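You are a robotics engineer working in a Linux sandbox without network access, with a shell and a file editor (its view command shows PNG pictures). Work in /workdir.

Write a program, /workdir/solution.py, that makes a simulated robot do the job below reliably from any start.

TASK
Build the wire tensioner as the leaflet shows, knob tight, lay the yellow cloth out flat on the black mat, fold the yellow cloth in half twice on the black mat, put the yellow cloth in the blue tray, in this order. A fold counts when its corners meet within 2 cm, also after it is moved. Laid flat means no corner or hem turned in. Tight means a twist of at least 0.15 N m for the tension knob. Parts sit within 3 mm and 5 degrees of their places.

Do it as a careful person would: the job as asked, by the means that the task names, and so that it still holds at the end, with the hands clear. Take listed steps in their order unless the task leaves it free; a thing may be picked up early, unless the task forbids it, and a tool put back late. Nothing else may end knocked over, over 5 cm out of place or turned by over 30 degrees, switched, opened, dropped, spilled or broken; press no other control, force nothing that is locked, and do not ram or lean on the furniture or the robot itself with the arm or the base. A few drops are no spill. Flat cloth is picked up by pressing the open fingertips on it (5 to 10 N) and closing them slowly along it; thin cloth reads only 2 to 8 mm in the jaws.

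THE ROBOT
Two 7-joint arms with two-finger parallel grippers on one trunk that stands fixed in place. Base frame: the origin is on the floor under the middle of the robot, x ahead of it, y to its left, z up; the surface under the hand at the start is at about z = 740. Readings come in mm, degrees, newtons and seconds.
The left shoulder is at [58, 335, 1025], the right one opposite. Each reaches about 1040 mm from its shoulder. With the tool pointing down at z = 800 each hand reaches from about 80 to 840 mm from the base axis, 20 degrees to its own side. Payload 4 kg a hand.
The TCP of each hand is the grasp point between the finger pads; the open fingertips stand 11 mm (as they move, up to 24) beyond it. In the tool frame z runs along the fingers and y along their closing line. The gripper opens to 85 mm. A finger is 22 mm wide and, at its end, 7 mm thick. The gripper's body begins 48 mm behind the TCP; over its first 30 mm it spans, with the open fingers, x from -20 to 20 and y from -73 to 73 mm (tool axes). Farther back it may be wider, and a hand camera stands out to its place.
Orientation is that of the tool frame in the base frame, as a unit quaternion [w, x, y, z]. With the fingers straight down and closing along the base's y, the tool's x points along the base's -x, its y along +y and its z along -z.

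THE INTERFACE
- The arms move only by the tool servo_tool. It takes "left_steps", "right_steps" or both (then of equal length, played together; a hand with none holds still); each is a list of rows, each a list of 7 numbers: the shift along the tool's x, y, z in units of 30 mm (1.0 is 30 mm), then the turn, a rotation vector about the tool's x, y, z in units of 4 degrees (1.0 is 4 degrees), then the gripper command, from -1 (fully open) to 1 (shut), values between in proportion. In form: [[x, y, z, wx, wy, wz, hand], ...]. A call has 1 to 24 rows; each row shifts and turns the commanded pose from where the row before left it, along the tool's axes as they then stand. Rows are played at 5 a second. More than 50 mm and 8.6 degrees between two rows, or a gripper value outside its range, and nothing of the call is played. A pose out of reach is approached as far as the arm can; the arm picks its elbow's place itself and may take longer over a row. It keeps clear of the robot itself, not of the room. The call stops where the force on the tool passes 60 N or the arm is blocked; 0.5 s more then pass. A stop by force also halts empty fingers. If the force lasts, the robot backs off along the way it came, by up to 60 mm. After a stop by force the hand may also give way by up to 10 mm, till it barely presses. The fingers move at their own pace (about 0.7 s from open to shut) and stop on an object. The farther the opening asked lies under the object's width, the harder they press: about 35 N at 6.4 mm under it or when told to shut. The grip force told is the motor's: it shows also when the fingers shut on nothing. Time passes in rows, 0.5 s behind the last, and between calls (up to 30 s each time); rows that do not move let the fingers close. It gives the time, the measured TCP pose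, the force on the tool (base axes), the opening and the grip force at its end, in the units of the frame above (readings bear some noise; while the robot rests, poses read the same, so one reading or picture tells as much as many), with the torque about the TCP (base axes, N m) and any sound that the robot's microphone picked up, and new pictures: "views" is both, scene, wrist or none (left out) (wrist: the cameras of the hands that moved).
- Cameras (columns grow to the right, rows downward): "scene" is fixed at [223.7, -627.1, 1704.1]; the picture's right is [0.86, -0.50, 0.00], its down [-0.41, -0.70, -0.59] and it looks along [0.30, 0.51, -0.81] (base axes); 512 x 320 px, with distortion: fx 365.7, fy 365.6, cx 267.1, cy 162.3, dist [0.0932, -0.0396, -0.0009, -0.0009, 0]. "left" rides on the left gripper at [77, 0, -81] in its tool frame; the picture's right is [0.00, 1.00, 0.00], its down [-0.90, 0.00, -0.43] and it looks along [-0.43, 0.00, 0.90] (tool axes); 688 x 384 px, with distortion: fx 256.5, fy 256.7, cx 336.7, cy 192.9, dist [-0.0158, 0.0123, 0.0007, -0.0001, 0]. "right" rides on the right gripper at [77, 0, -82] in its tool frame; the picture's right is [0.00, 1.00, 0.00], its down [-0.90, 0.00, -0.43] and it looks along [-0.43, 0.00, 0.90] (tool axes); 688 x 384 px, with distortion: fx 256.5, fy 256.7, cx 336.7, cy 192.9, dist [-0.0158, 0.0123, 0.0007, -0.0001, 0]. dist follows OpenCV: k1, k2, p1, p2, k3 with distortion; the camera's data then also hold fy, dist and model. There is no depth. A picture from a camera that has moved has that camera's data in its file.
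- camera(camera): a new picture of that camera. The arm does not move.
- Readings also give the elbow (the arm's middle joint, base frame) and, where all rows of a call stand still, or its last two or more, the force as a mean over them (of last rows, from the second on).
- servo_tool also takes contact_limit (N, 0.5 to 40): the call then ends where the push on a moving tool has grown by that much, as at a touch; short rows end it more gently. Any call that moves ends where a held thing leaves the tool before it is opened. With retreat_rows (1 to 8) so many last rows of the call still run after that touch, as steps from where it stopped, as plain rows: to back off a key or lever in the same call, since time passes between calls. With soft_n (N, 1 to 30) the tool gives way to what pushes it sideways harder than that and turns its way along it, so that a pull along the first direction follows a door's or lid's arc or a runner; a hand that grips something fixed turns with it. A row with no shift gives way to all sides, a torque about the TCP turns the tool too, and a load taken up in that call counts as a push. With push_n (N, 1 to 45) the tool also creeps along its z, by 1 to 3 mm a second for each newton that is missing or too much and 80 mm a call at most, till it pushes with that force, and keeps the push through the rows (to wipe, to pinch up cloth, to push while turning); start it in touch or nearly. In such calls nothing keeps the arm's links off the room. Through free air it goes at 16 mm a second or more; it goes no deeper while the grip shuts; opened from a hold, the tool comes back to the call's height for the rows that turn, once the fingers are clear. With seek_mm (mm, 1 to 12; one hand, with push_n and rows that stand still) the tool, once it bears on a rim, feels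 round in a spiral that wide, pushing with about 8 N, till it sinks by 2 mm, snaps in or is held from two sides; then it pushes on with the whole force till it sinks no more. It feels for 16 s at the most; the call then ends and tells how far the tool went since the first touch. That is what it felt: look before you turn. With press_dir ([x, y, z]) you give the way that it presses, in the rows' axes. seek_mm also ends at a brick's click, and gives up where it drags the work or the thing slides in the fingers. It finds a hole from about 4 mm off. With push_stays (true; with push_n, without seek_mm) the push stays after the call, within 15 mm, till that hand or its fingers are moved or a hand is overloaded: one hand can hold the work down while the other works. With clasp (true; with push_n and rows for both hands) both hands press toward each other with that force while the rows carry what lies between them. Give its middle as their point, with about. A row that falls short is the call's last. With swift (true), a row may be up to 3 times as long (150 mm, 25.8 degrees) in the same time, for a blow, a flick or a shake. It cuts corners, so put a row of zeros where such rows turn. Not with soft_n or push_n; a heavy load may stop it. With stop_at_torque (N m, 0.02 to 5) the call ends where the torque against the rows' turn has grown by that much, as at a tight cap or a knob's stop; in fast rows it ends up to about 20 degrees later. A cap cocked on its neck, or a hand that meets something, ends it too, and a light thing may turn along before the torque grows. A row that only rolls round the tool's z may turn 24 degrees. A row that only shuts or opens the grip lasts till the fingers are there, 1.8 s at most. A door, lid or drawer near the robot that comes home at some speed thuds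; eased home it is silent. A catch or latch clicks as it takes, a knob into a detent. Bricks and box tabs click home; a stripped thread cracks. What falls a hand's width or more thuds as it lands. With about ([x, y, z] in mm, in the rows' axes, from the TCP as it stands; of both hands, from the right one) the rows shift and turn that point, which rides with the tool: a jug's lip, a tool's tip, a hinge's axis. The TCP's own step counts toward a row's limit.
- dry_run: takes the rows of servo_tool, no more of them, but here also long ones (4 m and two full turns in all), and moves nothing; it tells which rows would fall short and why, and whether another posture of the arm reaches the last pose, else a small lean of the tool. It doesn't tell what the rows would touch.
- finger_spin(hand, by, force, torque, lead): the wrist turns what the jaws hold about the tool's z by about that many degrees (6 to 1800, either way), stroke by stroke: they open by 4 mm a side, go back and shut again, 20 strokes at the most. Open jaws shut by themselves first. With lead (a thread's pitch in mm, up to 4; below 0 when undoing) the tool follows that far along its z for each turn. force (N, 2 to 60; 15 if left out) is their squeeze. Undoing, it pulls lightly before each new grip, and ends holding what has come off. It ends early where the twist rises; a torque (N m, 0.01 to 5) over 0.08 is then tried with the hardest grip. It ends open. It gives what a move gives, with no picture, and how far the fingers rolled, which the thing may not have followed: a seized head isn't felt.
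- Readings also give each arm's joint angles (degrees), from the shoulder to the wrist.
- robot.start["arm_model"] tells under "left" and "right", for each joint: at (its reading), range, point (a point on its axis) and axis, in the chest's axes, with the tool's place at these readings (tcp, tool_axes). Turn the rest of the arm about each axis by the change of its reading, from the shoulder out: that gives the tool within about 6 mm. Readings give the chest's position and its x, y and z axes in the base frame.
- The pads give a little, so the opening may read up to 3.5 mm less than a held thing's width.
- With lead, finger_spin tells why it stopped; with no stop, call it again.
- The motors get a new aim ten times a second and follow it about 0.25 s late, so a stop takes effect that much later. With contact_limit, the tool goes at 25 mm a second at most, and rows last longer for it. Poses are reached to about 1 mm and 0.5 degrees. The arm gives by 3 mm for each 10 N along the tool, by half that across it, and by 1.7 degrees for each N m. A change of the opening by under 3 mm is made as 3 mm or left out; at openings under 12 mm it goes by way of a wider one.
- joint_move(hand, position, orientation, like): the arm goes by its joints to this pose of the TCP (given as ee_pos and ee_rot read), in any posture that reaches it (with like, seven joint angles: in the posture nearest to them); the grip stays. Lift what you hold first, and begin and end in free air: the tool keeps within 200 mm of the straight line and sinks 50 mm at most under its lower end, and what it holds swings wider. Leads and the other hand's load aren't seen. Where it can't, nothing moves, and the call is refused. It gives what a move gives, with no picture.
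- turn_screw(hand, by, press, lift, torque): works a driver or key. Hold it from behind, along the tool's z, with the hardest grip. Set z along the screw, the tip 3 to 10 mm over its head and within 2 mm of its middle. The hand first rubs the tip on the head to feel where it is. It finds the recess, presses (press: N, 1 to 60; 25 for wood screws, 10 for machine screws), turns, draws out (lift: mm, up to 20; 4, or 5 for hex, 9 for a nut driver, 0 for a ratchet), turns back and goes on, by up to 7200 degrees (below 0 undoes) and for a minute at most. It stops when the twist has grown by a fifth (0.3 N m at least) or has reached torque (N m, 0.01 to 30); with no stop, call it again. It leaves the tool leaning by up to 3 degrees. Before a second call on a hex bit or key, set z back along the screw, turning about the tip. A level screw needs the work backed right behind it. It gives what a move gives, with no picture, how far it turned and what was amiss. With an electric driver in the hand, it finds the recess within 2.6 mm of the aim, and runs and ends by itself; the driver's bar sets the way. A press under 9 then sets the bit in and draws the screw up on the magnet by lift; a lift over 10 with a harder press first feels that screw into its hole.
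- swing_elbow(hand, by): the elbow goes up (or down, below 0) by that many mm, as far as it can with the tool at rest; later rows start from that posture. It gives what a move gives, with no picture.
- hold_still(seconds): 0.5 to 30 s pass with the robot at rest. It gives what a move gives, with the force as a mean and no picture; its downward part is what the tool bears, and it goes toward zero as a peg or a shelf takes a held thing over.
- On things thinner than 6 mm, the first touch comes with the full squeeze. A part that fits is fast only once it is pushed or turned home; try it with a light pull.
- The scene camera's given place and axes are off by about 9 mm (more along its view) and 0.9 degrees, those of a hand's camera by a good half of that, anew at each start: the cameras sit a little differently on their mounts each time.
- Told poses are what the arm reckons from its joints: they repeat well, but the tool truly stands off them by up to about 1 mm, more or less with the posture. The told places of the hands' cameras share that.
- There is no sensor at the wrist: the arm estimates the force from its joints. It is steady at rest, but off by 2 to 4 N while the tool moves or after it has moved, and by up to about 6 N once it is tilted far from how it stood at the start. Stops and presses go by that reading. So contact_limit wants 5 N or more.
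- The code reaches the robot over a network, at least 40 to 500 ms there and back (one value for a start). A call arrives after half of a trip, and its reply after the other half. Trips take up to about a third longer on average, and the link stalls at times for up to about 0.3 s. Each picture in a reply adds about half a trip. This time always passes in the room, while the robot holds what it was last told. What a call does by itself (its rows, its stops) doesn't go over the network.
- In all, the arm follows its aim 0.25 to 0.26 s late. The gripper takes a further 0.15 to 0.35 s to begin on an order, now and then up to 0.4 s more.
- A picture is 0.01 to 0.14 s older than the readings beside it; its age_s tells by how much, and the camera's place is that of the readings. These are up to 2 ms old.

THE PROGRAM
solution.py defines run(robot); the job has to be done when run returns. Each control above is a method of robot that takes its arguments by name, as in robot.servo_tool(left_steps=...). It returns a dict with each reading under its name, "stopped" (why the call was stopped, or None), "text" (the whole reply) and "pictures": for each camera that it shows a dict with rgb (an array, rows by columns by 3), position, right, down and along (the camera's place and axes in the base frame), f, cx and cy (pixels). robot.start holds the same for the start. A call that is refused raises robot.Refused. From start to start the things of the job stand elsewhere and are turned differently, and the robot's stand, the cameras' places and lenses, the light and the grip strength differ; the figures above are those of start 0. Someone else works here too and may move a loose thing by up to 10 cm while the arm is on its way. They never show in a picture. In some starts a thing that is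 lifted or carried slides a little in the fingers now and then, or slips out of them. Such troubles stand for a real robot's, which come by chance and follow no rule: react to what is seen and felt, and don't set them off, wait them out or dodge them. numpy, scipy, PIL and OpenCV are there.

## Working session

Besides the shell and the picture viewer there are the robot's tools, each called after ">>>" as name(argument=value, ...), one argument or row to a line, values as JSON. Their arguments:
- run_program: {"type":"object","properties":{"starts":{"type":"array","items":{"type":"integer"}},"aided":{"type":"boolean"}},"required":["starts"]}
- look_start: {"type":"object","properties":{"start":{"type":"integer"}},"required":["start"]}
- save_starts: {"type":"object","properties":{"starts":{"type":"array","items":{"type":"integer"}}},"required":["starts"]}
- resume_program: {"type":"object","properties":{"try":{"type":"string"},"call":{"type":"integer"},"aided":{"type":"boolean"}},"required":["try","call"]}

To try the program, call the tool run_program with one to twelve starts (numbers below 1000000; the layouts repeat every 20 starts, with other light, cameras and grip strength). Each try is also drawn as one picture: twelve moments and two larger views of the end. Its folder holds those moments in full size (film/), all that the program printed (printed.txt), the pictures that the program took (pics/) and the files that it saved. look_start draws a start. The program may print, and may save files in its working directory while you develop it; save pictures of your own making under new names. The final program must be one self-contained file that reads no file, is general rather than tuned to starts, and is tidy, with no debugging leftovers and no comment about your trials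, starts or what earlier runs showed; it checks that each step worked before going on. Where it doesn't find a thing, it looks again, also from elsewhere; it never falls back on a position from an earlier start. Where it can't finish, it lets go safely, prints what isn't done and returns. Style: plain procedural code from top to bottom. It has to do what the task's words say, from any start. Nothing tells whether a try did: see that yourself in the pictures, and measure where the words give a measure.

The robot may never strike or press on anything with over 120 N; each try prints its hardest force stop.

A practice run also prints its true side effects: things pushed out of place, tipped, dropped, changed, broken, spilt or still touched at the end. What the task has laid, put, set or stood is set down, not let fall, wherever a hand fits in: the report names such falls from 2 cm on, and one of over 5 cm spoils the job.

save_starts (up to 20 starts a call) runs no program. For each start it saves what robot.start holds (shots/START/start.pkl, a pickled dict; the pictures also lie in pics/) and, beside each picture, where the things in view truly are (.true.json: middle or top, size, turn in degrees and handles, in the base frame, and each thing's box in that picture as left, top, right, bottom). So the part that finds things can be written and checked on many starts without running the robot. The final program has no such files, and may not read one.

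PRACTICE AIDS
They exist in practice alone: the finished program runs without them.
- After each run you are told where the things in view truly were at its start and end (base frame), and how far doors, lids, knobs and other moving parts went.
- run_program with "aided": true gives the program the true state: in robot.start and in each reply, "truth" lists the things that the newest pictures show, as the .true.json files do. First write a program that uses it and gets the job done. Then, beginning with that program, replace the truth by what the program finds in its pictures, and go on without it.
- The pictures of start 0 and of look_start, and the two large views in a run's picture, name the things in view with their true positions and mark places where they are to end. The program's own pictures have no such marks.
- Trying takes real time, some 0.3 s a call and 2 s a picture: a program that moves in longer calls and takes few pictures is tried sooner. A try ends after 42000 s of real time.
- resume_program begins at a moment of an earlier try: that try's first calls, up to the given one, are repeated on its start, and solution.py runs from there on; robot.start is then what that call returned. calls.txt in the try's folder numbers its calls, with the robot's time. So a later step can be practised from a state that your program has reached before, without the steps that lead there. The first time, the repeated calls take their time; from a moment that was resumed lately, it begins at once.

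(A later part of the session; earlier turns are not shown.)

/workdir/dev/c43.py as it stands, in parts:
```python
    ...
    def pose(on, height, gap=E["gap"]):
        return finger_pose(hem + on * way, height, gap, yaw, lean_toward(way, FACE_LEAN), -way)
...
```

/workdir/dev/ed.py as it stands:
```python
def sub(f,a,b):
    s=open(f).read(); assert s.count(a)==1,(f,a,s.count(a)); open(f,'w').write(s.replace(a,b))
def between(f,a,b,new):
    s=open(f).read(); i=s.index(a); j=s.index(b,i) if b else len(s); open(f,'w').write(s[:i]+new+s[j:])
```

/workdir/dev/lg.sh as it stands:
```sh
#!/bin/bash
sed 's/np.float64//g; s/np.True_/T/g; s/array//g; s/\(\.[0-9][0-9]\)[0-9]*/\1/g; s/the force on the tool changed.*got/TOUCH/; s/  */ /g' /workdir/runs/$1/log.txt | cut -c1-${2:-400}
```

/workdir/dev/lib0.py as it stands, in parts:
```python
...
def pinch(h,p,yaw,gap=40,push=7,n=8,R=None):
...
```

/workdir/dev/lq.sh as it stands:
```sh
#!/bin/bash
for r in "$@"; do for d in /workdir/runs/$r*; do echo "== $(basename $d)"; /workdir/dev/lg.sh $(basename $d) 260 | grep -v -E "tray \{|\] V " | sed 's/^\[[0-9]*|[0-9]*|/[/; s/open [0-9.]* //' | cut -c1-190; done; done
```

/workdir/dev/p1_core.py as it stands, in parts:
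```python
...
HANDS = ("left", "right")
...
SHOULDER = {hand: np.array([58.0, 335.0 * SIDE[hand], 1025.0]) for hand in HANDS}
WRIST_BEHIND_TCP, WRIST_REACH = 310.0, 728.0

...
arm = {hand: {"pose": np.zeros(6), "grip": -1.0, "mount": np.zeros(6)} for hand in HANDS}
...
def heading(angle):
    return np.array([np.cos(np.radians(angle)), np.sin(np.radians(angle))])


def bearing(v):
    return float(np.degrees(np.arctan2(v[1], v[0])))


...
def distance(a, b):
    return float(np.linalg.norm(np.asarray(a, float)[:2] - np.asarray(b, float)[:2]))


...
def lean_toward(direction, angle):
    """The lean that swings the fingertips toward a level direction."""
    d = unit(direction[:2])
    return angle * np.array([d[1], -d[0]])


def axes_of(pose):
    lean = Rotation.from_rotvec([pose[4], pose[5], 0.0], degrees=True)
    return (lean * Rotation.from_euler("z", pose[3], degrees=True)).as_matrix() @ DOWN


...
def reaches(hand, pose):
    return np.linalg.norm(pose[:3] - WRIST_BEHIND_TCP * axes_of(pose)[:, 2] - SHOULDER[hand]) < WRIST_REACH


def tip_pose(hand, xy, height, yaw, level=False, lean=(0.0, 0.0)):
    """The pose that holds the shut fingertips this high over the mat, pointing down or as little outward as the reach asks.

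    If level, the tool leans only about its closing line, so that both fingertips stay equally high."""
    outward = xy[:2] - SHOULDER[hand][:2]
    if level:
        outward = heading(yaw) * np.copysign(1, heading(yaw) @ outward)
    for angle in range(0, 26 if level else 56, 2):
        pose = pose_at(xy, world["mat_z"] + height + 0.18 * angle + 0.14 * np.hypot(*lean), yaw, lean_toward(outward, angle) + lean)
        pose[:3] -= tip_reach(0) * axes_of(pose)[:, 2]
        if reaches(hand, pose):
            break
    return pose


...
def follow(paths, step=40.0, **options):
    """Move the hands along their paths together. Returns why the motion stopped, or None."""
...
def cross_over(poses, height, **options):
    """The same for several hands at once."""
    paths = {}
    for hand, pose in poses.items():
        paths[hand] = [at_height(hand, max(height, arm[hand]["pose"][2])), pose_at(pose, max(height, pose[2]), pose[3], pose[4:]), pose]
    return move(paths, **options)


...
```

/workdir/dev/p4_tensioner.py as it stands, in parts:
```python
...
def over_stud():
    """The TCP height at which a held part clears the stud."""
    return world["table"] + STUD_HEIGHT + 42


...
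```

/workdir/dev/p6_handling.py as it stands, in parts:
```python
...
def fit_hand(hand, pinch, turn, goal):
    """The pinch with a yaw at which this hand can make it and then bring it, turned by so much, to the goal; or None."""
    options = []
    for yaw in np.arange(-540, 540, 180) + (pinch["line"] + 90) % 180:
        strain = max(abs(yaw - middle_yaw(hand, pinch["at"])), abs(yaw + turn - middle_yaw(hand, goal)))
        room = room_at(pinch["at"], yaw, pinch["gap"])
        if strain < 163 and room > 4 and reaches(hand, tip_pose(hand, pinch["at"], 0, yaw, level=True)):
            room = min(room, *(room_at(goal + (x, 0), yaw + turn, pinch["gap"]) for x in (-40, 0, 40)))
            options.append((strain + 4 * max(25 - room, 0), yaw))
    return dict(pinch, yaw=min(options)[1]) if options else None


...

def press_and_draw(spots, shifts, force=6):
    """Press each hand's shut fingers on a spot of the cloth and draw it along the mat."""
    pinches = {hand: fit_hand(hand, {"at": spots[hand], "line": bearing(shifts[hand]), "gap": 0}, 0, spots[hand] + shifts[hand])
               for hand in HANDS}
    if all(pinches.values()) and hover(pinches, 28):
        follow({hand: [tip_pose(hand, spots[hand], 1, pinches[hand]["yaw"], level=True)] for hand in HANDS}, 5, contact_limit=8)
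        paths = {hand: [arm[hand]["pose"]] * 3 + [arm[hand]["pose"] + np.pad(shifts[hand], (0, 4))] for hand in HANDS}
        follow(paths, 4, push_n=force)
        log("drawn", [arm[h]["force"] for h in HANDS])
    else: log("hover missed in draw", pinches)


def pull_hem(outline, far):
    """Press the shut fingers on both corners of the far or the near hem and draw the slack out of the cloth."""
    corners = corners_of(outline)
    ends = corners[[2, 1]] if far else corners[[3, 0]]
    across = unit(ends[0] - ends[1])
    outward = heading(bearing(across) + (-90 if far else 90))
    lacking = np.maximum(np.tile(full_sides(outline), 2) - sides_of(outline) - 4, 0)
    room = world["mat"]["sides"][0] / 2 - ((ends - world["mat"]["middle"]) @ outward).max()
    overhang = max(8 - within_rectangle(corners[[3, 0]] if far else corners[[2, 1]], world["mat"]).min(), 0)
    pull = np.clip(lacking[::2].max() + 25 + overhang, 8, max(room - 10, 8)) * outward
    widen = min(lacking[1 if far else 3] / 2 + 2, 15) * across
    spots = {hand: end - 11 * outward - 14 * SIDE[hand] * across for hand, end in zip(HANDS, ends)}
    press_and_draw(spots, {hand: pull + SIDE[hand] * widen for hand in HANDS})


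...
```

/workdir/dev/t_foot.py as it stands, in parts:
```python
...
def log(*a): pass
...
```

```bash
cd /workdir/dev; cat ep.py | head -40; python3 ep.py 105 104 | cut -c1-900
```

```text
import sys,glob,re,numpy as np
for run in sys.argv[1:]:
  for d in sorted(glob.glob('/workdir/runs/%s*'%run)):
    C=None; row=d[-2:]+' '; t0=None
    for l in open(d+'/log.txt'):
        l=l.replace('np.float64','').replace('array','')
        m=re.match(r'\[(\d+)\|\d+\|s(\d+)\] (\S+) ?(.*)',l)
        if not m: continue
        t,s,tag,rest=m.groups(); t=int(t)
        if tag in('BUILT','FOLD2','TRAY','FOLD1'): t0=t; C=None; row=d[-2:]+' '+tag[0]+' '
        if t0 is None: continue
        if tag=='VIEW':
            m=re.match(r'(\[\[.*?\]\]) ([\d.]+)',rest)
            if m: C=np.array(eval(m.group(1))); row+='%.0f '%(100*float(m.group(2)))
        if tag=='choice': kind='H' if '(True' in rest else 'D' if '(False' in rest else 'T'; kind='R' if rest.endswith('True)') else kind
        if tag=='pinched':
            if C is None: row+='f '; continue
            xy=[np.array([float(a),float(b)]) for a,b in re.findall(r'\(\[ *([-\d.]+), *([-\d.]+),',rest)]
            row+=(kind if len(xy)>1 else 'T')+'('+','.join('%d:%d'%(np.linalg.norm(C[:,:2]-p,axis=1).argmin(),np.linalg.norm(C[:,:2]-p,axis=1).min()) for p in xy)+') '
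        if tag=='corner' and 'own' in rest:
            m=re.match(r'\d own (\d) missing (\S+) in (\S+) z (\S+)',rest)
            if float(m.group(2))>6.5: row+='<e%s in%s z%s> '%(m.group(1),m.group(3),m.group(4))
        if tag=='pull': row+='P '
        if tag in('FLAT','TROUBLE') and len(row)>6: print(row,tag,t-t0); row=''; t0=None
00 B f f 44 T(0:28) 41 D(0:29,2:20) 56 H(3:60,2:22) 90 R(0:57,1:60) 98 P 100  FLAT 214
00 T 29 T(3:27) T(1:26) T(1:20) T(1:13) T(1:20) T(1:34) 36 H(3:38,0:54) 48 T(1:24) 46 D(1:26,3:22) 48 H(2:59,3:24) 78 R(1:59,2:56) 98  FLAT 337
00 F 28 T(2:191) 23 T(1:134) 28 T(3:99) 31 T(2:26) 38 D(2:27,0:22) 52 H(3:33,0:19) 93 R(2:54,3:61) 97 H(1:61,0:56) 99 P 100  FLAT 325
01 B f f 57 H(0:57,1:59) 32 T(0:51) 38 T(2:41) 48 D(2:43,0:27) 57 H(1:61,0:33) 74 R(1:58,2:54) 98 P 100  FLAT 277
02 B f f 64 H(0:56,1:61) 97 <e3 in27 z0> 100 R(1:58,2:58) 98 P 100  FLAT 246
04 B f f 54 H(0:56,1:60) 99 P 98 P 100 R(3:55,0:54) 98 P 100  FLAT 180
04 F 28 T(3:185) 23 T(1:88) 45 D(2:56,0:26) 63 H(1:58,0:21) 76 R(1:59,2:55) 97 P 100  FLAT 205
06 B f f f 60 H(0:56,1:59) 98 <e3 in27 z0> 64 H(1:59,2:55) 53 T(0:27) 57 D(0:22,2:24) 54 H(3:1,2:37) 68 H(0:48,1:62) 88 R(1:60,2:57) 88 R(1:63,2:58) 88 R(1:63,2:60) 87 R(1:63,2:58) 89 R(1:65,2:60) 88 R(1:63,2:58) 86 R(1:64,2:58) 87 R(1:62,2:59) 86 T(0:28) 40 D(0:27,2:26) 58 H(3:43,2:54) 81 R(0:57,1:24) 97 <e3 in3 z15> 97 P 100 P  TROUBLE 932
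07 B f f 58 H(0:56,1:60) 98 P 100 P 100  FLAT 127
07 F 28 T(3:183) 19 T(2:137) 26 T(2:94) 21 T(3:86) 33 T(0:25) 50 D(0:25,2:28) 53 H(0:35,1:60) 79 R(3:40,2:55) 88 P 91 P 100 R(0:60,1:59) 96 P 100 P 100 <e3 in15 z0> 100 <e3 in3 z0> 100 <e3 in1 z0> 100 R(1:58,2:58) 99 <e3 in12 z0> 74 R(0:60,1:57) 97 P 100  FLAT 796
07 F 28 T(3:176) 22 T(1:15) 22 T(3:155) 23 T(3:116) 42 T(0:25) 38 D(0:32,2:25) 55 H(3:56,2:50) 83 H(0:57,3:34) 83 R(0:56,3:32) 81 H(3:37,2:54) 79 T(2:20) 46 D(2:32,0:31) 54 T(0:26) 50 D(2:31,0:24) 53 T(2:22) 44 D(2:25,0:37) 51 H(2:34,3:17) 53 D(2:36,0:26) 52 T(0:26) 46 D(0:32,2:55) 41 H(3:51,2:31) 66 H(0:47,3:32)  TROUBLE 738
08 B f 63 H(0:56,1:59) 61 D(0:22,2:24) 48 H(1:32,2:32) 76 R(3:58,0:55) 99 <e1 in12 z0> 73 R(3:56,0:54) 98 P 100  FLAT 265
08 T 28 T(1:51) T(1:37) 28 T(1:121) 36 T(3:103) 45 T(0:27) 45 D(0:30,2:27) 45 H(0:30,1:27) 85 R(2:57,3:61) 19 T(2:26) T(2:21) T(2:9) T(2:4) T(2:5) T(2:11) T(2:19) T(2:25)  TROUBLE 539
09 B f f 52 H(0:58,1:57) 97 <e3 in25 z0> 98 <e3 in18 z0> 63 H(1:60,2:60) 94 <e3 in15 z0> 99 <e3 in14 z0> 98 R(0:57,1:56) 94 <e3 in18 z0> 95 R(2:55,1:59) 91 <e3 in19 z0> 91 R(1:57,0:58) 96 R(2:56,1:57) 98 R(1:55,0:58) 94 R(2:56,1:55) 95 R(1:57,0:58) 94 <e3 in39 z0> 59 T(0:22) 45 D(0:27,2:16) 52 H(3:10,2:16) 89 <e3 in18 z0> 52 D(0:24,2:24) 55 H(3:9,2:26)  TROUBLE 1098
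10 B f 53 T(1:25) 63 T(3:22) 51 D(3:24,1:26) 52 H(0:58,1:24) 90 R(3:55,0:53) 98 P 100  FLAT 220
11 B f f 57 T(1:27) 50 D(1:27,3:25) 51 H(2:59,3:26) 96 P 98 P 100 <e1 in10 z5> 100 <e1 in9 z3> 100 P 100 <e1 in11 z4> 100 P 100 R(2:58,3:57) 95 <e1 in10 z4> 82 R(0:57,3:60) 95 <e1 in10 z4> 98 <e1 in11 z2> 100 <e1 in11 z2> 100 R(3:57,2:59) 97 <e1 in12 z4> 100 <e1 in10 z8> 99 <e1 in12 z1> 100 R(0:58,3:59) 94 <e1 in11 z3>  TROUBLE 1075
87 B f f 47 D(0:26,2:27) 52 H(0:23,1:22) 96 R(3:58,2:55) 100  FLAT 150
87 T 25 T(1:56) 35 T(0:131) 47 H(1:58,3:61) 48 H(2:8,3:56) 77 R(2:10,1:12) 80 R(3:56,0:59) 98 P 100  FLAT 241
89 B f f 62 H(1:59,2:55) 89 R(0:57,3:38) 85 R(0:58,1:58) 97 P 100  FLAT 167
89 T 30 T(3:53) 36 T(1:21) 41 D(1:10,3:118) 37 D(1:10,3:106) 36 T(2:22) 39 D(2:29,0:27) 54 H(1:60,0:29) 76 R(1:58,2:58) 99  FLAT 273
90 B f f 60 D(0:24,2:23) 63 63 D(0:24,2:34) 63 H(0:54,1:60) 62 T(1:24) 58 D(1:26,3:25) 48 H(1:24,0:60) 70 H(3:57,0:60) 100  FLAT 277
90 T 28 T(0:53) T(1:65) T(0:316) 39 H(0:58,3:54) 81 R(0:57,1:58) 93 R(2:58,1:58) 94 P 99 P 99 <e3 in27 z0> 99 <e3 in13 z0> R(0:56,1:61) 94 R(1:56,2:60) 95 R(0:60,3:34) 95 P 99 <e3 in11 z0> 98 <e3 in10 z0> R(1:56,2:59) 94 R(1:58,0:55) 96 <e3 in6 z8> 97 P 100  FLAT 535
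91 B f f 47 D(0:26,2:19) 46 H(3:59,2:29) 78 R(3:59,0:56) 96 P 100  FLAT 170
91 T 27 T(1:23) T(1:30) T(1:44) T(3:334) 37 T(0:24) 42 D(0:28,2:24) 53 H(0:29,1:36) 79 H(0:55,3:51) 88 H(0:54,1:66) 89 R(3:40,2:58) 94 <e1 in14 z0> 95 P 98 P 100  FLAT 415
92 B f f 53 H(0:57,3:5) 75 R(0:57,1:56) 97 P 100  FLAT 143
92 F 27 T(3:183) 23 T(3:130) 20 T(3:19) 42 T(0:23) 54 D(0:24,2:25) 55 H(3:19,2:31) 94 <e3 in18 z1> 96 <e3 in20 z0> 59 H(0:29,1:59) 94 <e3 in-2 z6> 99 R(3:49,2:53) 98 H(0:56,1:60) 97 P 100 P 100 R(0:56,1:58) 100  FLAT 551
93 B f f f 55 H(0:58,1:58) 94 P 96 <e1 in42 z1> 58 H(3:60,2:58) 88 R(0:59,3:75) 96 P 100 P 100  FLAT 311
93 F 28 T(1:180) 24 T(2:24) 40 D(2:27,0:27) 60 H(3:46,0:54) 80 R(3:56,0:59) 95 P 100  FLAT 225
94 B f f 42 T(0:28) 48 D(0:24,2:28) 54 H(0:25,1:5) 89 R(3:56,2:54) 93 <e1 in13 z0> 94 P 100 P 100  FLAT 265
94 F 26 T(3:169) 22 T(1:128) 24 T(1:166) 21 T(1:12) 32 T(1:108) 38 T(0:25) 46 D(0:23,2:27) 43 H(1:61,2:23) 82 H(0:56,1:42) 93 <e1 in32 z0> 93 R(3:55,2:56) 95 <e1 in28 z0> 97 R(0:56,3:56) 95 P 100  FLAT 555
95 B f 62 D(0:25,2:25) 53 H(0:29,1:62) 77 H(2:55,1:60) 87 R(3:42,0:59) 98 P 99 R(2:55,1:58) 99 <e3 in17 z0> 99 <e3 in22 z0> 100 <e3 in-1 z0> 100 R(1:58,0:62) 98 P 100 <e3 in-1 z10> 100  FLAT 499
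95 F 28 T(1:111) 24 T(3:109) 21 T(3:121) 41 T(0:21) 52 D(0:22,2:25) 52 H(0:21,1:63) 29 T(2:65) 31 T(3:33) 27 T(3:54) 34 T(0:39) 29 T(2:25) 34 D(2:28,0:27) 52 H(1:57,0:50) 37 D(2:27,0:24) 50 H(1:58,0:24) 68 H(1:56,2:54) 97 <e3 in11 z26> 99 P 100 P 100 R(0:62,3:59)  TROUBLE 692
96 B f 59 T(1:26) 51 D(1:29,3:26) 53 H(2:59,3:25) 94 <e1 in10 z6> 100 P 100 <e1 in10 z6> 65 H(0:26,3:60) 96 <e1 in10 z10> 64 H(3:57,2:60) 96 <e1 in11 z5> 65 H(3:62,2:59) 85 H(0:30,3:57) 92 <e3 in-1 z1> <e1 in10 z4> 99 P 100 <e1 in10 z7> 100 <e1 in12 z4> 98 R(1:43,2:60) 95 <e1 in10 z5> 95 H(0:59,3:59) 95 R(0:57,1:53)  TROUBLE 985
97 B f f f 69 H(0:55,1:59) 99 <e3 in13 z0> 92 <e3 in55 z14> 94 <e3 in53 z16> 96 R(1:56,2:58) 99 <e3 in12 z0> 99 <e3 in-0 z0> 100 <e3 in11 z0> 77 R(1:61,2:60) 89 <e3 in9 z0> <e2 in-1 z0> 89 <e2 in-2 z12> 79 R(0:53,3:56) 97 P 100  FLAT 646
97 T 27 T(1:46) 42 T(0:82) 32 T(0:19) 36 T(2:19) 43 D(2:10,0:26) 44 H(3:58,1:13) 77 H(2:58,1:59) 76 R(2:56,3:60) 92 <e1 in29 z0> 93 <e1 in29 z0> R(3:39,0:57) 91 <e1 in27 z0> 95 <e1 in16 z0> <e3 in9 z0> 84 R(2:55,3:55) 96 R(0:55,3:58) 94 <e1 in2 z12> 94 P 100  FLAT 654
98 B f f 48 D(0:25,2:27) 54 H(1:51,2:52) 92 P 100  FLAT 145
98 T 28 T(2:48) T(0:307) 33 T(1:51) 46 D(2:44,1:23) 62 H(2:54,1:63) 98 P 100  FLAT 201
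99 B f f 48 D(0:26,2:21) 39 H(1:43,2:19) 59 D(0:24,2:19) 55 H(0:31,1:34) 83 R(2:46,3:57) 90 R(1:56,0:55) 98 P 100  FLAT 292
99 T 26 T(1:51) T(0:279) 29 T(0:26) 42 D(0:23,2:17) 51 H(0:20,1:60) 89 H(3:40,0:20) 87 R(2:49,1:55) 96 P 98 P 100  FLAT 281
```

```bash
cd /workdir/dev; ./lg.sh 105_start109 170 | sed -n '/BUILT/,$p' | grep -v -E "flat\?|tray \{|true open|missing [0-5]\.|\] short" | sed 's/^\[[0-9]*|[0-9]*|/[/; s/; the commanded.*//' | head -70; cat zk.py | head -30
```

```text
[s65] BUILT
[s67] pinched [('left', 0.0, ([603., 258., 771., 124., -0., -0.]))]
[s69] pinched [('left', 7.7, ([636., 275., 777., 149., -1., -0.]))]
[s71] VIEW [[627, 27, 743], [341, -56, 743], [469, -144, 743], [508, -205, 744]] 0.52 792.0 [85.1, 85.1]
[s71] choice 0.5 0 0.75 False (True, 73, (-1.0), 340.0, False)
[s71] pinched [('left', 2.9, ([572., 6., 768., 104., -0., -1.])), ('right', 2.9, ([397., -44., 768., -73., -0., -0.]))]
[s71] taut 92 97 152 [((-4.0), 2.9), ((2.6), 2.9)]
[s71] span 303 340.0 340.0
[s73] VIEW [[287, 142, 743], [288, -140, 743], [612, -159, 743], [582, 100, 743]] 0.97 754.0 [84.8, 84.8]
[s74] corner 2 own 3 missing 25.7 in 25 z 0
[s77] posture right [ -77.5 36.8 -101.4 97.9 35.8 90.4 63.7] [ 379.6 -429.1 1061.9 -90. 0.2 0.2]
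[s77] nip 1.9
[s77] over [[298, 151, 743], [294, -129, 743], [627, -146, 743], [554, 65, 751]] 0.89 762.0 [1.9, 84.8]
[s79] VIEW [[298, 151, 743], [294, -129, 743], [627, -145, 744], [595, 111, 743]] 0.98 753.0 [85.1, 84.8]
[s80] corner 2 own 3 missing 14.4 in 18 z 0
[s83] nip 0.0
[s83] edge 3.2
[s84] nip 1.9
[s86] VIEW [[383, 171, 743], [405, -41, 743], [693, -61, 744], [634, 140, 755]] 0.63 775.0 [85.1, 84.8]
[s86] choice 0.6 0 0.4 False (True, -87, (-1.0), 340.0, False)
[s86] pinched [('left', 2.4, ([465., -39., 768., 86., -0., -0.])), ('right', 2.9, ([634., -46., 767., -86., 0., -0.]))]
[s86] taut 86 114 152 [((-3.4), 2.4), ((2.8), 2.4)]
[s86] span 332 340.0 300.0
[s88] VIEW [[586, 187, 743], [314, 164, 747], [311, -166, 743], [562, -114, 743]] 0.94 755.0 [85.1, 85.1]
[s90] corner 1 own 3 missing 17.8 in 15 z 0
[s92] nip 0.0
[s92] edge 3.5
[s93] nip 3.5
[s95] VIEW [[596, 178, 743], [312, 145, 746], [339, -188, 743], [592, -126, 743]] 0.99 754.0 [85.1, 85.1]
[s97] corner 1 own 3 missing 15.1 in 14 z 0
[s99] nip 0.8
[s99] over [[601, 173, 743], [316, 139, 746], [345, -194, 743], [552, -82, 758]] 0.9 767.0 [85.1, 0.8]
[s101] VIEW [[601, 173, 743], [316, 139, 746], [345, -194, 743], [595, -124, 743]] 0.98 754.0 [85.1, 84.8]
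[s101] choice 0.96 0 0.5 False (True, 83, (-1.0), 340.0, True)
[s101] pinched [('left', 2.9, ([602., 116., 768., 186., -0., -1.])), ('right', 2.9, ([ 327., 84., 768., -176., 0., -0.]))]
[s103] VIEW [[309, 157, 743], [303, -138, 743], [629, -141, 743], [586, 114, 743]] 0.94 754.0 [85.1, 85.1]
[s104] corner 2 own 3 missing 16.0 in 18 z 0
[s107] nip 0.8
[s107] over [[309, 157, 743], [304, -138, 743], [635, -137, 743], [542, 82, 758]] 0.87 767.0 [0.8, 85.1]
[s109] VIEW [[309, 157, 743], [304, -138, 743], [635, -137, 743], [589, 121, 743]] 0.95 756.0 [84.8, 85.1]
[s109] choice 0.94 1 0.49 False (True, 90, (1.0), 300.0, True)
[s109] pinched [('left', 2.9, ([631., -82., 768., 179., -0., -0.])), ('right', 2.4, ([ 317., -80., 768., -186., 0., -0.]))]
[s111] VIEW [[300, -189, 743], [584, -175, 743], [590, 146, 743], [338, 105, 743]] 0.91 770.0 [84.8, 85.1]
[s114] corner 3 own 3 missing 18.0 in 19 z 0
[s115] nip 1.3
[s115] over [[295, -185, 743], [583, -173, 743], [590, 150, 743], [370, 62, 758]] 0.83 768.0 [1.3, 85.1]
[s117] VIEW [[295, -185, 743], [583, -173, 743], [590, 150, 743], [334, 106, 743]] 0.91 768.0 [84.8, 85.1]
[s117] choice 0.91 2 0.55 False (True, 87, (1.0), 340.0, True)
[s117] pinched [('left', 2.9, ([ 569., -117., 768., 8., -1., -0.])), ('right', 2.9, ([ 305., -127., 768., -184., -0., -0.]))]
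[s119] VIEW [[589, -141, 743], [588, 152, 743], [260, 155, 744], [313, -87, 743]] 0.96 753.0 [85.1, 84.8]
[s119] choice 0.95 3 0.49 False (True, -89, (1.0), 300.0, True)
[s119] pinched [('left', 2.9, ([267., 99., 768., 181., 0., -0.])), ('right', 2.9, ([577., 96., 768., -5., 0., -0.]))]
[s121] VIEW [[299, -186, 743], [585, -185, 743], [593, 151, 743], [340, 110, 743]] 0.98 755.0 [85.1, 85.1]
[s121] choice 0.96 4 0.55 False (True, 90, (1.0), 340.0, True)
[s121] pinched [('left', 3.2, ([ 580., -130., 768., 179., -1., -0.])), ('right', 2.9, ([ 306., -128., 768., -179., 0., -0.]))]
[s123] VIEW [[581, -141, 743], [580, 152, 743], [260, 154, 751], [313, -88, 743]] 0.94 756.0 [85.1, 84.8]
[s123] choice 0.92 5 0.46 False (True, -89, (1.0), 300.0, True)
[s123] pinched [('left', 2.4, ([266., 98., 768., 182., -0., -0.])), ('right', 3.2, ([568., 98., 768., -6., 0., 0.]))]
[s125] VIEW [[300, -186, 743], [587, -181, 743], [584, 152, 743], [343, 109, 743]] 0.95 755.0 [85.1, 85.1]
[s125] choice 0.94 6 0.55 False (True, 89, (1.0), 340.0, True)
[s125] pinched [('left', 2.9, ([ 580., -124., 768., -0., -1., -0.])), ('right', 2.9, ([ 308., -128., 768., -181., -0., -0.]))]
[s127] VIEW [[579, -141, 743], [580, 153, 743], [259, 150, 753], [314, -88, 743]] 0.94 756.0 [85.1, 85.1]
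[s131] corner 0 own 3 missing 25.8 in 39 z 0
[s131] nip 0.0
[s131] edge 2.9
[s132] nip 4.0
[s134] VIEW [[495, -196, 743], [395, 74, 743], [199, 69, 760], [254, -140, 744]] 0.59 773.0 [85.1, 85.1]
[s134] choice 0.55 7 0.94 True (True, -20, (1.0), 340.0, False)
[s134] pinched [('left', 2.9, ([ 473., -190., 768., 160., -0., -0.]))]
[s136] VIEW [[618, 105, 743], [366, -21, 767], [257, -126, 762], [424, -48, 743]] 0.45 773.0 [85.1, 85.1]
# zk.py RUN_startN corner half zoom cols a-b|names : crops round one true corner
exec(open('/workdir/dev/off.py').read())
ims=[]; H=int(sys.argv[1]); Z=float(sys.argv[2])
for spec in sys.argv[4:]:
  run,k,nums=spec.split(':')
  for n in nums.split(','):
    f=glob.glob(f'/workdir/runs/{run}/s%03d*.png'%int(n))[0]; p=load(f,True)
    if 'yellow cloth' not in p['truth']: continue
    c=np.array(p['truth']['yellow cloth'][0]['own_corners'])[int(k)]; q=project(p,c); m=np.clip(q,0,(687,383))
    im=bgr(cv2.resize(cv2.getRectSubPix(p['rgb'],(2*H,2*H),tuple(map(float,m))),None,fx=Z,fy=Z,interpolation=cv2.INTER_CUBIC))
    cv2.circle(im,tuple(int(v) for v in (q-m+H)*Z),2,(255,0,255),-1)
    cv2.putText(im,f.split('runs/')[1].replace('_start',' ')[:-4],(3,14),0,0.45,(0,255,255),1); ims.append(im)
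mont(ims,'/workdir/tmp/m.png',int(sys.argv[3]))
```

```bash
cd /workdir/dev; cat > bb.py <<'E'
import sys,glob,re
for run in sys.argv[1:]:
  for d in sorted(glob.glob('/workdir/runs/%s*'%run)):
    row=None
    for l in open(d+'/log.txt'):
        m=re.match(r'\[(\d+)\|\d+\|s(\d+)\] (\S+) ?(.*)',l)
        if not m: continue
        t,s,tag,rest=m.groups()
        if tag=='corner' and 'own' in rest:
            m=re.match(r'(\d) own (\d) missing (\S+) in (\S+) z (\S+)',rest)
            if row and '->' in row and m[2]==own: print(row,'in%s z%s'%(m[4],m[5])); row=None
            if 6.5<float(m[3])<30 and not row: row='%s s%s k%s e%s m%.0f in%s z%s:'%(d[14:].replace('_start',':'),s,m[1],m[2],float(m[3]),m[4],m[5]); own=m[2]
        elif row:
            if tag in('nip','edge') and '[' not in rest: row+=' %s%s'%(tag[0],rest)
            if tag=='short' and 'SH' not in row: row+=' SH'
            if tag=='!!': row+=' !!'
            if tag=='no': row+=' noroom'
            if tag=='VIEW': row+=' -> '+rest.split(']] ')[1][:4]
            if tag in('choice','pull','FLAT') and '->' in row: print(row); row=None
E
python3 bb.py 101 104 105
```

```text
101:81 s75 k2 e3 m14 in12 z0: n0.0 e1.9 n1.6 -> 1.0 
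101:81 s145 k2 e3 m15 in5 z15: n1.6 n1.6 -> 0.97
101:82 s76 k0 e1 m24 in22 z0: n0.0 e2.6 n2.9 -> 0.61
101:82 s89 k1 e1 m17 in13 z0: n2.6 e2.6 n1.9 n0.0 !! e2.9 n1.6 -> 0.99 in1 z0
101:82 s97 k1 e1 m16 in1 z0: n1.9 -> 1.0  in6 z0
101:82 s103 k1 e1 m14 in6 z0: n0.0 e1.9 n1.9 -> 1.0 
101:84 s134 k1 e3 m18 in-0 z23: n1.7 -> 0.99
101:86 s71 k2 e3 m14 in27 z0: n1.2 -> 1.0  in27 z2
101:86 s77 k2 e3 m28 in27 z2: n2.1 e2.8 n2.8 -> 0.57
101:86 s92 k2 e3 m27 in24 z0: n2.1 e2.8 n4.4 -> 0.54
101:86 s111 k3 e3 m8 in-1 z8: n1.2 -> 1.0  in-1 z0
101:88 s84 k3 e2 m8 in1 z3: n5.5 e0.0 -> 0.96
101:88 s103 k3 e2 m9 in4 z2: n3.1 e6.7 n8.9 -> 0.67
101:88 s113 k0 e2 m13 in9 z7: n2.4 e3.1 n3.1 -> 0.89
104:90 s147 k2 e3 m10 in27 z0: n2.0 -> 0.99 in13 z0
104:90 s176 k0 e3 m7 in11 z0: n2.0 -> 0.98 in10 z0
104:90 s188 k1 e3 m14 in6 z8: n1.3 -> 0.97
104:91 s145 k0 e1 m14 in14 z0: n0.0 e2.3 n1.7 -> 0.95
104:92 s131 k1 e3 m13 in18 z1: n2.0 -> 0.96 in20 z0
104:92 s137 k1 e3 m21 in20 z0: n0.0 e2.9 n3.2 -> 0.59
104:92 s145 k2 e3 m14 in-2 z6: n2.0 -> 0.99
104:93 s78 k0 e1 m14 in42 z1: n3.6 e2.9 n3.6 -> 0.58
104:94 s85 k0 e1 m10 in13 z0: n0.0 e2.4 n1.2 -> 0.94
104:94 s139 k0 e1 m9 in32 z0: n2.4 e2.4 n1.6 -> 0.93
104:94 s148 k0 e1 m13 in28 z0: n0.0 !! e2.0 n2.0 -> 0.97
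104:95 s94 k3 e3 m22 in17 z0: n1.9 SH -> 0.99 in22 z0
104:95 s100 k3 e3 m23 in22 z0: n0.0 e3.1 n2.4 -> 1.0  in-1 z0
104:95 s107 k3 e3 m22 in-1 z0: n1.9 SH -> 1.0 
104:95 s118 k0 e3 m9 in-1 z10: n1.7 SH -> 1.0  in1 z0
104:95 s181 k0 e3 m29 in11 z26: n1.9 -> 0.99
104:96 s74 k2 e1 m12 in10 z6: n2.5 e2.8 n2.5 -> 1.0 
104:96 s83 k2 e1 m14 in10 z6: n4.0 e2.8 n1.9 -> 0.65
104:96 s94 k3 e1 m14 in10 z10: n3.7 e2.8 n3.1 -> 0.64
104:96 s104 k0 e1 m15 in11 z5: n3.7 e2.8 n5.3 -> 0.65
104:96 s113 k1 e3 m10 in-1 z1: n0.0 e2.8 n2.8 n1.9 SH -> 0.99
104:96 s123 k3 e1 m10 in10 z7: n3.7 e3.1 n2.8 -> 1.0  in12 z4
104:96 s130 k3 e1 m15 in12 z4: n1.9 -> 0.98
104:96 s138 k3 e1 m12 in10 z5: n1.9 SH -> 0.95 in12 z7
104:97 s80 k2 e3 m14 in13 z0: n0.0 e2.0 n0.0 -> 0.92 in55 z14
104:97 s87 k2 e3 m14 in55 z14: n1.6 -> 0.94 in53 z16
104:97 s93 k2 e3 m10 in53 z16: n1.2 -> 0.96
104:97 s102 k1 e3 m20 in12 z0: n0.0 e2.8 n1.6 -> 0.99 in-0 z0
104:97 s109 k1 e3 m13 in-0 z0: n2.0 -> 1.0  in11 z0
104:97 s115 k1 e3 m15 in11 z0: n0.0 e2.8 n2.4 -> 0.77
104:97 s124 k1 e3 m16 in9 z0: n0.0 e2.4 n1.6 n0.0 e0.4 -> 0.89 in-0 z0
104:97 s134 k0 e2 m14 in-2 z12: n2.4 e2.8 n0.0 -> 0.79
104:97 s200 k2 e1 m14 in29 z0: n0.8 !! -> 0.93 in29 z0
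104:97 s213 k1 e1 m27 in27 z0: n2.0 -> 0.95 in16 z0
104:97 s219 k1 e1 m24 in16 z0: n0.0 e3.6 n0.0 n0.0 e2.0 n1.2 -> 0.84
104:97 s232 k3 e1 m12 in2 z12: n1.2 SH -> 0.94
105:102 s83 k2 e3 m10 in27 z0: n2.3 e2.8 n2.1 -> 1.0 
105:104 s136 k0 e1 m12 in2 z13: n1.7 -> 0.98
105:106 s74 k2 e3 m12 in27 z0: n2.9 !! e3.2 !! n3.2 -> 0.64
105:106 s115 k2 e3 m13 in3 z15: n1.4 -> 0.97
105:107 s142 k2 e3 m7 in15 z0: n2.1 e2.3 n2.1 -> 1.0  in3 z0
105:107 s149 k2 e3 m15 in3 z0: n0.0 e2.3 n2.1 -> 1.0  in1 z0
105:107 s156 k2 e3 m14 in1 z0: n1.6 -> 1.0 
105:107 s165 k1 e3 m13 in12 z0: n2.1 e2.9 n2.9 -> 0.74
105:108 s86 k0 e1 m14 in12 z0: n0.0 e2.4 n1.6 -> 0.73
105:109 s74 k2 e3 m26 in25 z0: n1.9 -> 0.98 in18 z0
105:109 s80 k2 e3 m14 in18 z0: n0.0 e3.2 n1.9 -> 0.63
105:109 s90 k1 e3 m18 in15 z0: n0.0 e3.5 n3.5 -> 0.99 in14 z0
105:109 s97 k1 e3 m15 in14 z0: n0.8 -> 0.98
105:109 s104 k2 e3 m16 in18 z0: n0.8 -> 0.95
105:109 s114 k3 e3 m18 in19 z0: n1.3 -> 0.91
105:109 s131 k0 e3 m26 in39 z0: n0.0 e2.9 n4.0 -> 0.59
105:109 s142 k1 e3 m17 in18 z0: n2.4 e2.9 n3.5 -> 0.52
105:111 s79 k2 e1 m10 in10 z5: n3.9 e2.7 n3.9 -> 1.0  in9 z3
105:111 s86 k2 e1 m15 in9 z3: n3.9 e3.3 n2.7 -> 1.0 
105:111 s95 k2 e1 m13 in11 z4: noroom -> 1.0 
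105:111 s105 k2 e1 m14 in10 z4: n3.3 e2.4 n3.3 -> 0.82
105:111 s116 k3 e1 m15 in10 z4: n2.1 e2.7 n1.5 -> 0.98 in11 z2
105:111 s123 k3 e1 m15 in11 z2: n2.1 e2.7 n5.1 -> 1.0  in11 z2
105:111 s130 k3 e1 m15 in11 z2: n3.9 e2.4 n4.5 -> 1.0 
105:111 s140 k0 e1 m14 in12 z4: n2.1 e2.7 n3.6 -> 1.0  in10 z8
105:111 s147 k0 e1 m17 in10 z8: n3.6 e2.7 n1.5 -> 0.99 in12 z1
105:111 s154 k0 e1 m14 in12 z1: n3.3 e2.7 n1.5 -> 1.0 
```

```bash
cd /workdir/dev; ./lg.sh 105_start111 190 | sed -n '/BUILT/,$p' | head -22; ./lg.sh 104_start96 190 | sed -n '/BUILT/,$p' | head -16; ls /workdir/runs/105_start111 | grep png | sed -n '68,82p' | tr '\n' ' '; python3 zk.py 32 5 4 105_start111:1:71,72,73,75,76,79 104_start96:1:66,68,70,71,72,74
```

```text
[414|703|s62] BUILT
[428|732|s64] pinched [('left', 3.6, ([660., 319., 771., 130., -0., -0.]))]
[429|736|s64] !! stopped in row 4 (left hand): the held thing left the tool; the commanded pose is now the measured one
[445|766|s66] pinched [('left', 3.6, ([665., 329., 772., 126., -0., -1.]))]
[457|802|s68] VIEW [[616, 157, 743], [408, 112, 743], [426, -132, 752], [580, 40, 743]] 0.57 790.0 [84.9, 85.2]
[457|803|s68] choice 0.55 0 0.29 False None
[477|832|s68] pinched [('left', 3.9, ([424., 90., 767., 123., 0., -0.]))]
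[491|863|s70] VIEW [[398, 83, 743], [614, 205, 743], [389, 91, 746], [255, -16, 743]] 0.5 777.0 [84.9, 85.2]
[491|863|s70] choice 0.47 0 None True (False, 59, (1.0), 240, False)
[508|901|s70] pinched [('left', 3.3, ([592., 188., 766., 33., 0., -0.])), ('right', 2.1, ([ 276., -2., 768., -149., 1., -0.]))]
[515|923|s70] taut 184 190 190 [((0.0), 3.3), ((2.7), 1.5)]
[515|923|s70] span 411 240 240
[529|958|s72] VIEW [[357, 97, 743], [565, 242, 758], [347, 38, 747], [545, -155, 751]] 0.51 778.0 [85.2, 85.2]
[529|959|s72] choice 0.5 0 0.31 False (True, -48, (-1.0), 340.0, False)
[540|971|s72] pinched [('left', 4.8, ([394., 2., 768., 227., -0., -0.])), ('right', 2.1, ([ 543., -129., 768., -80., 0., -0.]))]
[546|989|s72] taut 99 109 171 [((-0.9), 2.4), ((2.1), 2.1)]
[546|989|s72] span 285 340.0 340.0
[560|1022|s74] VIEW [[581, -116, 743], [596, 180, 747], [295, 223, 744], [282, -62, 751]] 0.96 765.0 [85.2, 85.2]
[560|1022|s74] true open 0.96 top 23 short [4, 36, 15, 36]
[560|1022|s74] flat? [32.2 4.1 19.3 15.8] True 18.9 0.92 [(4.7), (3.8), (2.1), (1.2)]
[560|1022|s74] flat? [32.2 4.1 19.3 15.8] True 18.9 0.92 [(4.7), (3.8), (2.1), (1.2)]
[560|1022|s74] pull [T, np.False_]
[454|852|s63] BUILT
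[468|891|s65] pinched [('left', 10.5, ([600., 346., 771., 110., 0., -0.]))]
[481|925|s67] VIEW [[569, 107, 743], [380, 47, 743], [392, -144, 743], [498, -51, 745]] 0.59 772.0 [85.2, 85.2]
[481|926|s67] choice 0.56 0 0.24 False None
[494|943|s67] pinched [('left', 1.9, ([396., 26., 768., 129., -0., 0.]))]
[508|981|s69] VIEW [[418, 35, 746], [625, 146, 743], [453, 2, 743], [240, -39, 743]] 0.51 773.0 [84.9, 85.2]
[508|981|s69] choice 0.47 0 None True (False, 66, (1.0), 240, False)
[525|1025|s69] pinched [('left', 3.1, ([604., 125., 766., 40., 0., -0.])), ('right', 2.8, ([ 262., -25., 767., -147., 1., -1.]))]
[531|1047|s69] taut 185 190 190 [((-1.1), 3.1), ((0.2), 2.5)]
[531|1047|s69] span 415 240 240
[544|1085|s71] VIEW [[368, 54, 743], [562, 196, 759], [347, -8, 743], [563, -199, 746]] 0.53 778.0 [85.2, 85.2]
[544|1086|s71] choice 0.52 0 0.3 False (True, -50, (-1.0), 340.0, False)
[555|1099|s71] pinched [('left', 2.5, ([394., -45., 768., 225., 0., -0.])), ('right', 3.7, ([ 555., -175., 767., -71., -0., 0.]))]
[562|1117|s71] taut 104 106 171 [((-2.8), 2.5), ((0.9), 2.5)]
[562|1117|s71] span 289 340.0 340.0
[575|1148|s73] VIEW [[586, -139, 748], [603, 145, 749], [293, 188, 743], [283, -98, 746]] 0.94 764.0 [84.9, 85.2]
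s067_l_look_at_mat.png s068_r_look_at_mat.png s069_l_look_at_mat.png s070_r_look_at_mat.png s071_l_look_at_mat.png s072_r_look_at_mat.png s073_l_look_at_mat.png s074_r_look_at_mat.png s075_l_look_at_mat.png s076_r_look_at_mat.png s077_l_look_at_mat.png s078_r_look_at_mat.png s079_l_ears_of.png s080_r_ears_of.png s081_l_ears_of.png 
```

View /workdir/tmp/m.png

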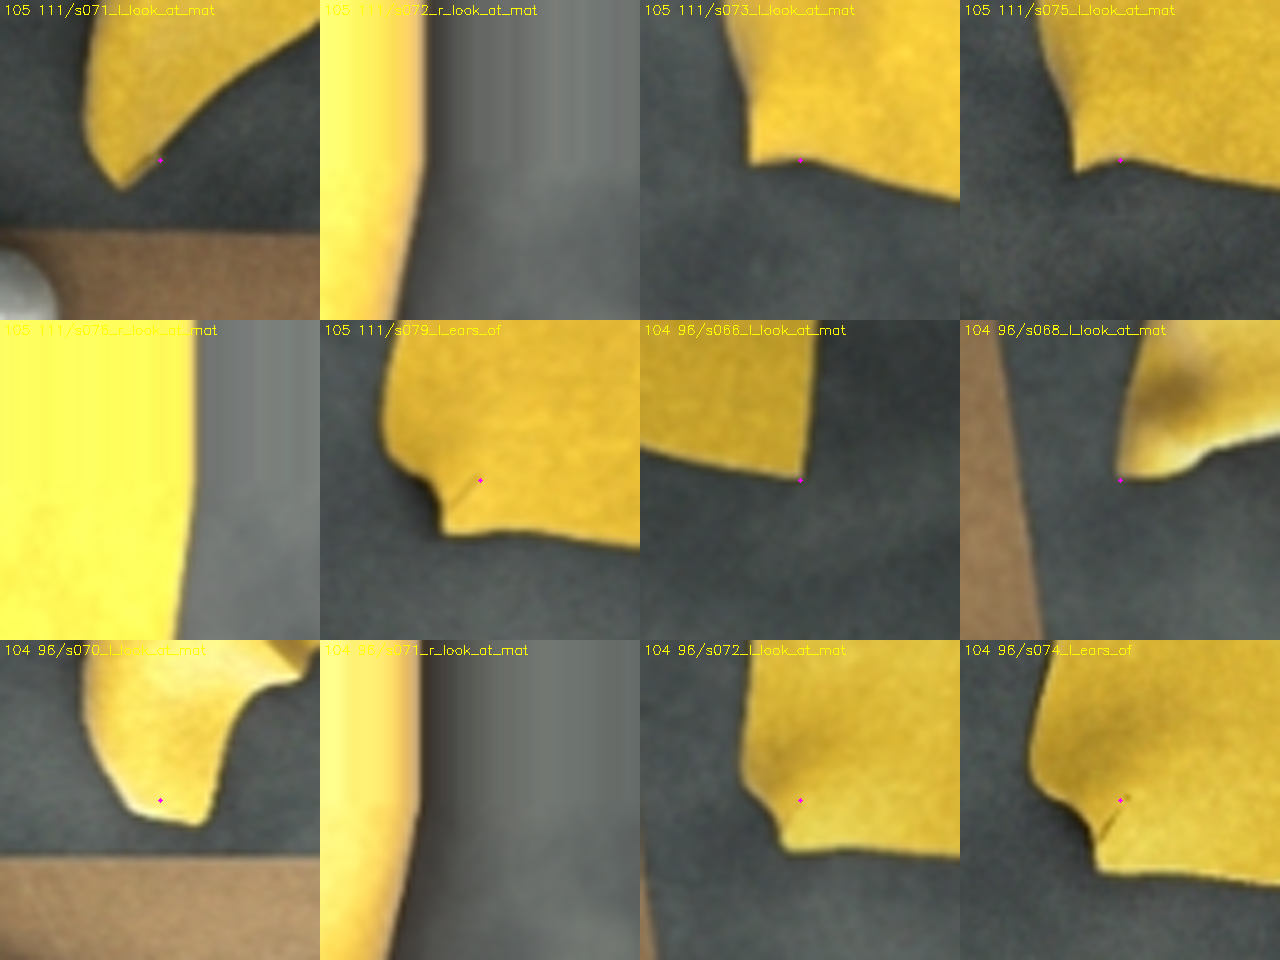

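```bash
cd /workdir/dev
python3 - <<'E'
from ed import *
sub('p1_core.py','WRIST_BEHIND_TCP, WRIST_REACH = 310.0, 728.0','WRIST_BEHIND_TCP, WRIST_NEAREST, WRIST_REACH = 310.0, 268.0, 728.0')
sub('p1_core.py','''    return np.linalg.norm(pose[:3] - WRIST_BEHIND_TCP * axes_of(pose)[:, 2] - SHOULDER[hand]) < WRIST_REACH
''','''    """Whether the wrist is neither too far from the shoulder nor so near that the arm is cramped."""
    wrist = pose[:3] - WRIST_BEHIND_TCP * axes_of(pose)[:, 2] - SHOULDER[hand]
    return np.linalg.norm(wrist[:2]) > WRIST_NEAREST and np.linalg.norm(wrist) < WRIST_REACH
''')
sub('p1_core.py','pointing down or as little outward as the reach asks','pointing down or leaning as little as the reach asks')
sub('p1_core.py','''    outward = xy[:2] - SHOULDER[hand][:2]
    if level:
        outward = heading(yaw) * np.copysign(1, heading(yaw) @ outward)
''','''    toward = (xy[:2] - SHOULDER[hand][:2]) * np.copysign(1, distance(xy, SHOULDER[hand]) - 420)
    if level:
        toward = heading(yaw) * np.copysign(1, heading(yaw) @ toward)
''')
sub('p1_core.py','lean_toward(outward, angle) + lean)','lean_toward(toward, angle) + lean)')
between('p6_handling.py','def press_and_draw','def pull_hem','''def press_and_draw(spots, shifts, force=6):
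    """Press each hand's shut fingers on a spot of the cloth and draw it along the mat."""
    poses, moves = {}, {hand: np.pad(shifts[hand], (0, 4)) for hand in HANDS}
    for hand in HANDS:
        press = fit_hand(hand, {"at": spots[hand], "line": bearing(shifts[hand]), "gap": 0}, 0, spots[hand] + shifts[hand])
        if press is None:
            log("no draw", hand, spots[hand])
            return
        ends = [tip_pose(hand, spots[hand] + share * shifts[hand], 1, press["yaw"]) - share * moves[hand] for share in (0, 1)]
        poses[hand], arm[hand]["grip"] = max(ends, key=lambda pose: np.hypot(*pose[4:])), 1.0
    if cross_over({hand: pose + (0, 0, 27, 0, 0, 0) for hand, pose in poses.items()}, over_stud(), step=48):
        follow({hand: [pose] for hand, pose in poses.items()}, 5, contact_limit=8)
        follow({hand: [arm[hand]["pose"]] * 3 + [arm[hand]["pose"] + moves[hand]] for hand in HANDS}, 4, push_n=force)
        log("drawn", [arm[h]["force"] for h in HANDS], [arm[h]["joints"][[3, 5]] for h in HANDS])
    else: log("hover missed in draw", poses)


''')
sub('p6_handling.py','''reaches(hand, tip_pose(hand, pinch["at"], 0, yaw, level=True)):''','''reaches(hand, tip_pose(hand, pinch["at"], 0, yaw, level=pinch["gap"] > 0)):''')
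E
cat ed.py; grep -n "lean=" p7_fold.py | cut -c1-60
```

```text
def sub(f,a,b):
    s=open(f).read(); assert s.count(a)==1,(f,a,s.count(a)); open(f,'w').write(s.replace(a,b))
def between(f,a,b,new):
    s=open(f).read(); i=s.index(a); j=s.index(b,i) if b else len(s); open(f,'w').write(s[:i]+new+s[j:])
126:    raised = tip_pose("right", spot + shift, 105, yaw, l
161:        return tip_pose("left", corner - LAND[0] * far -
166:                                  yaw - 270, lean=lean_t
409:    lifting = [{"left": tip_pose("left", xy, height, her
418:    laying = [tip_pose("left", end - back * way, height,
```

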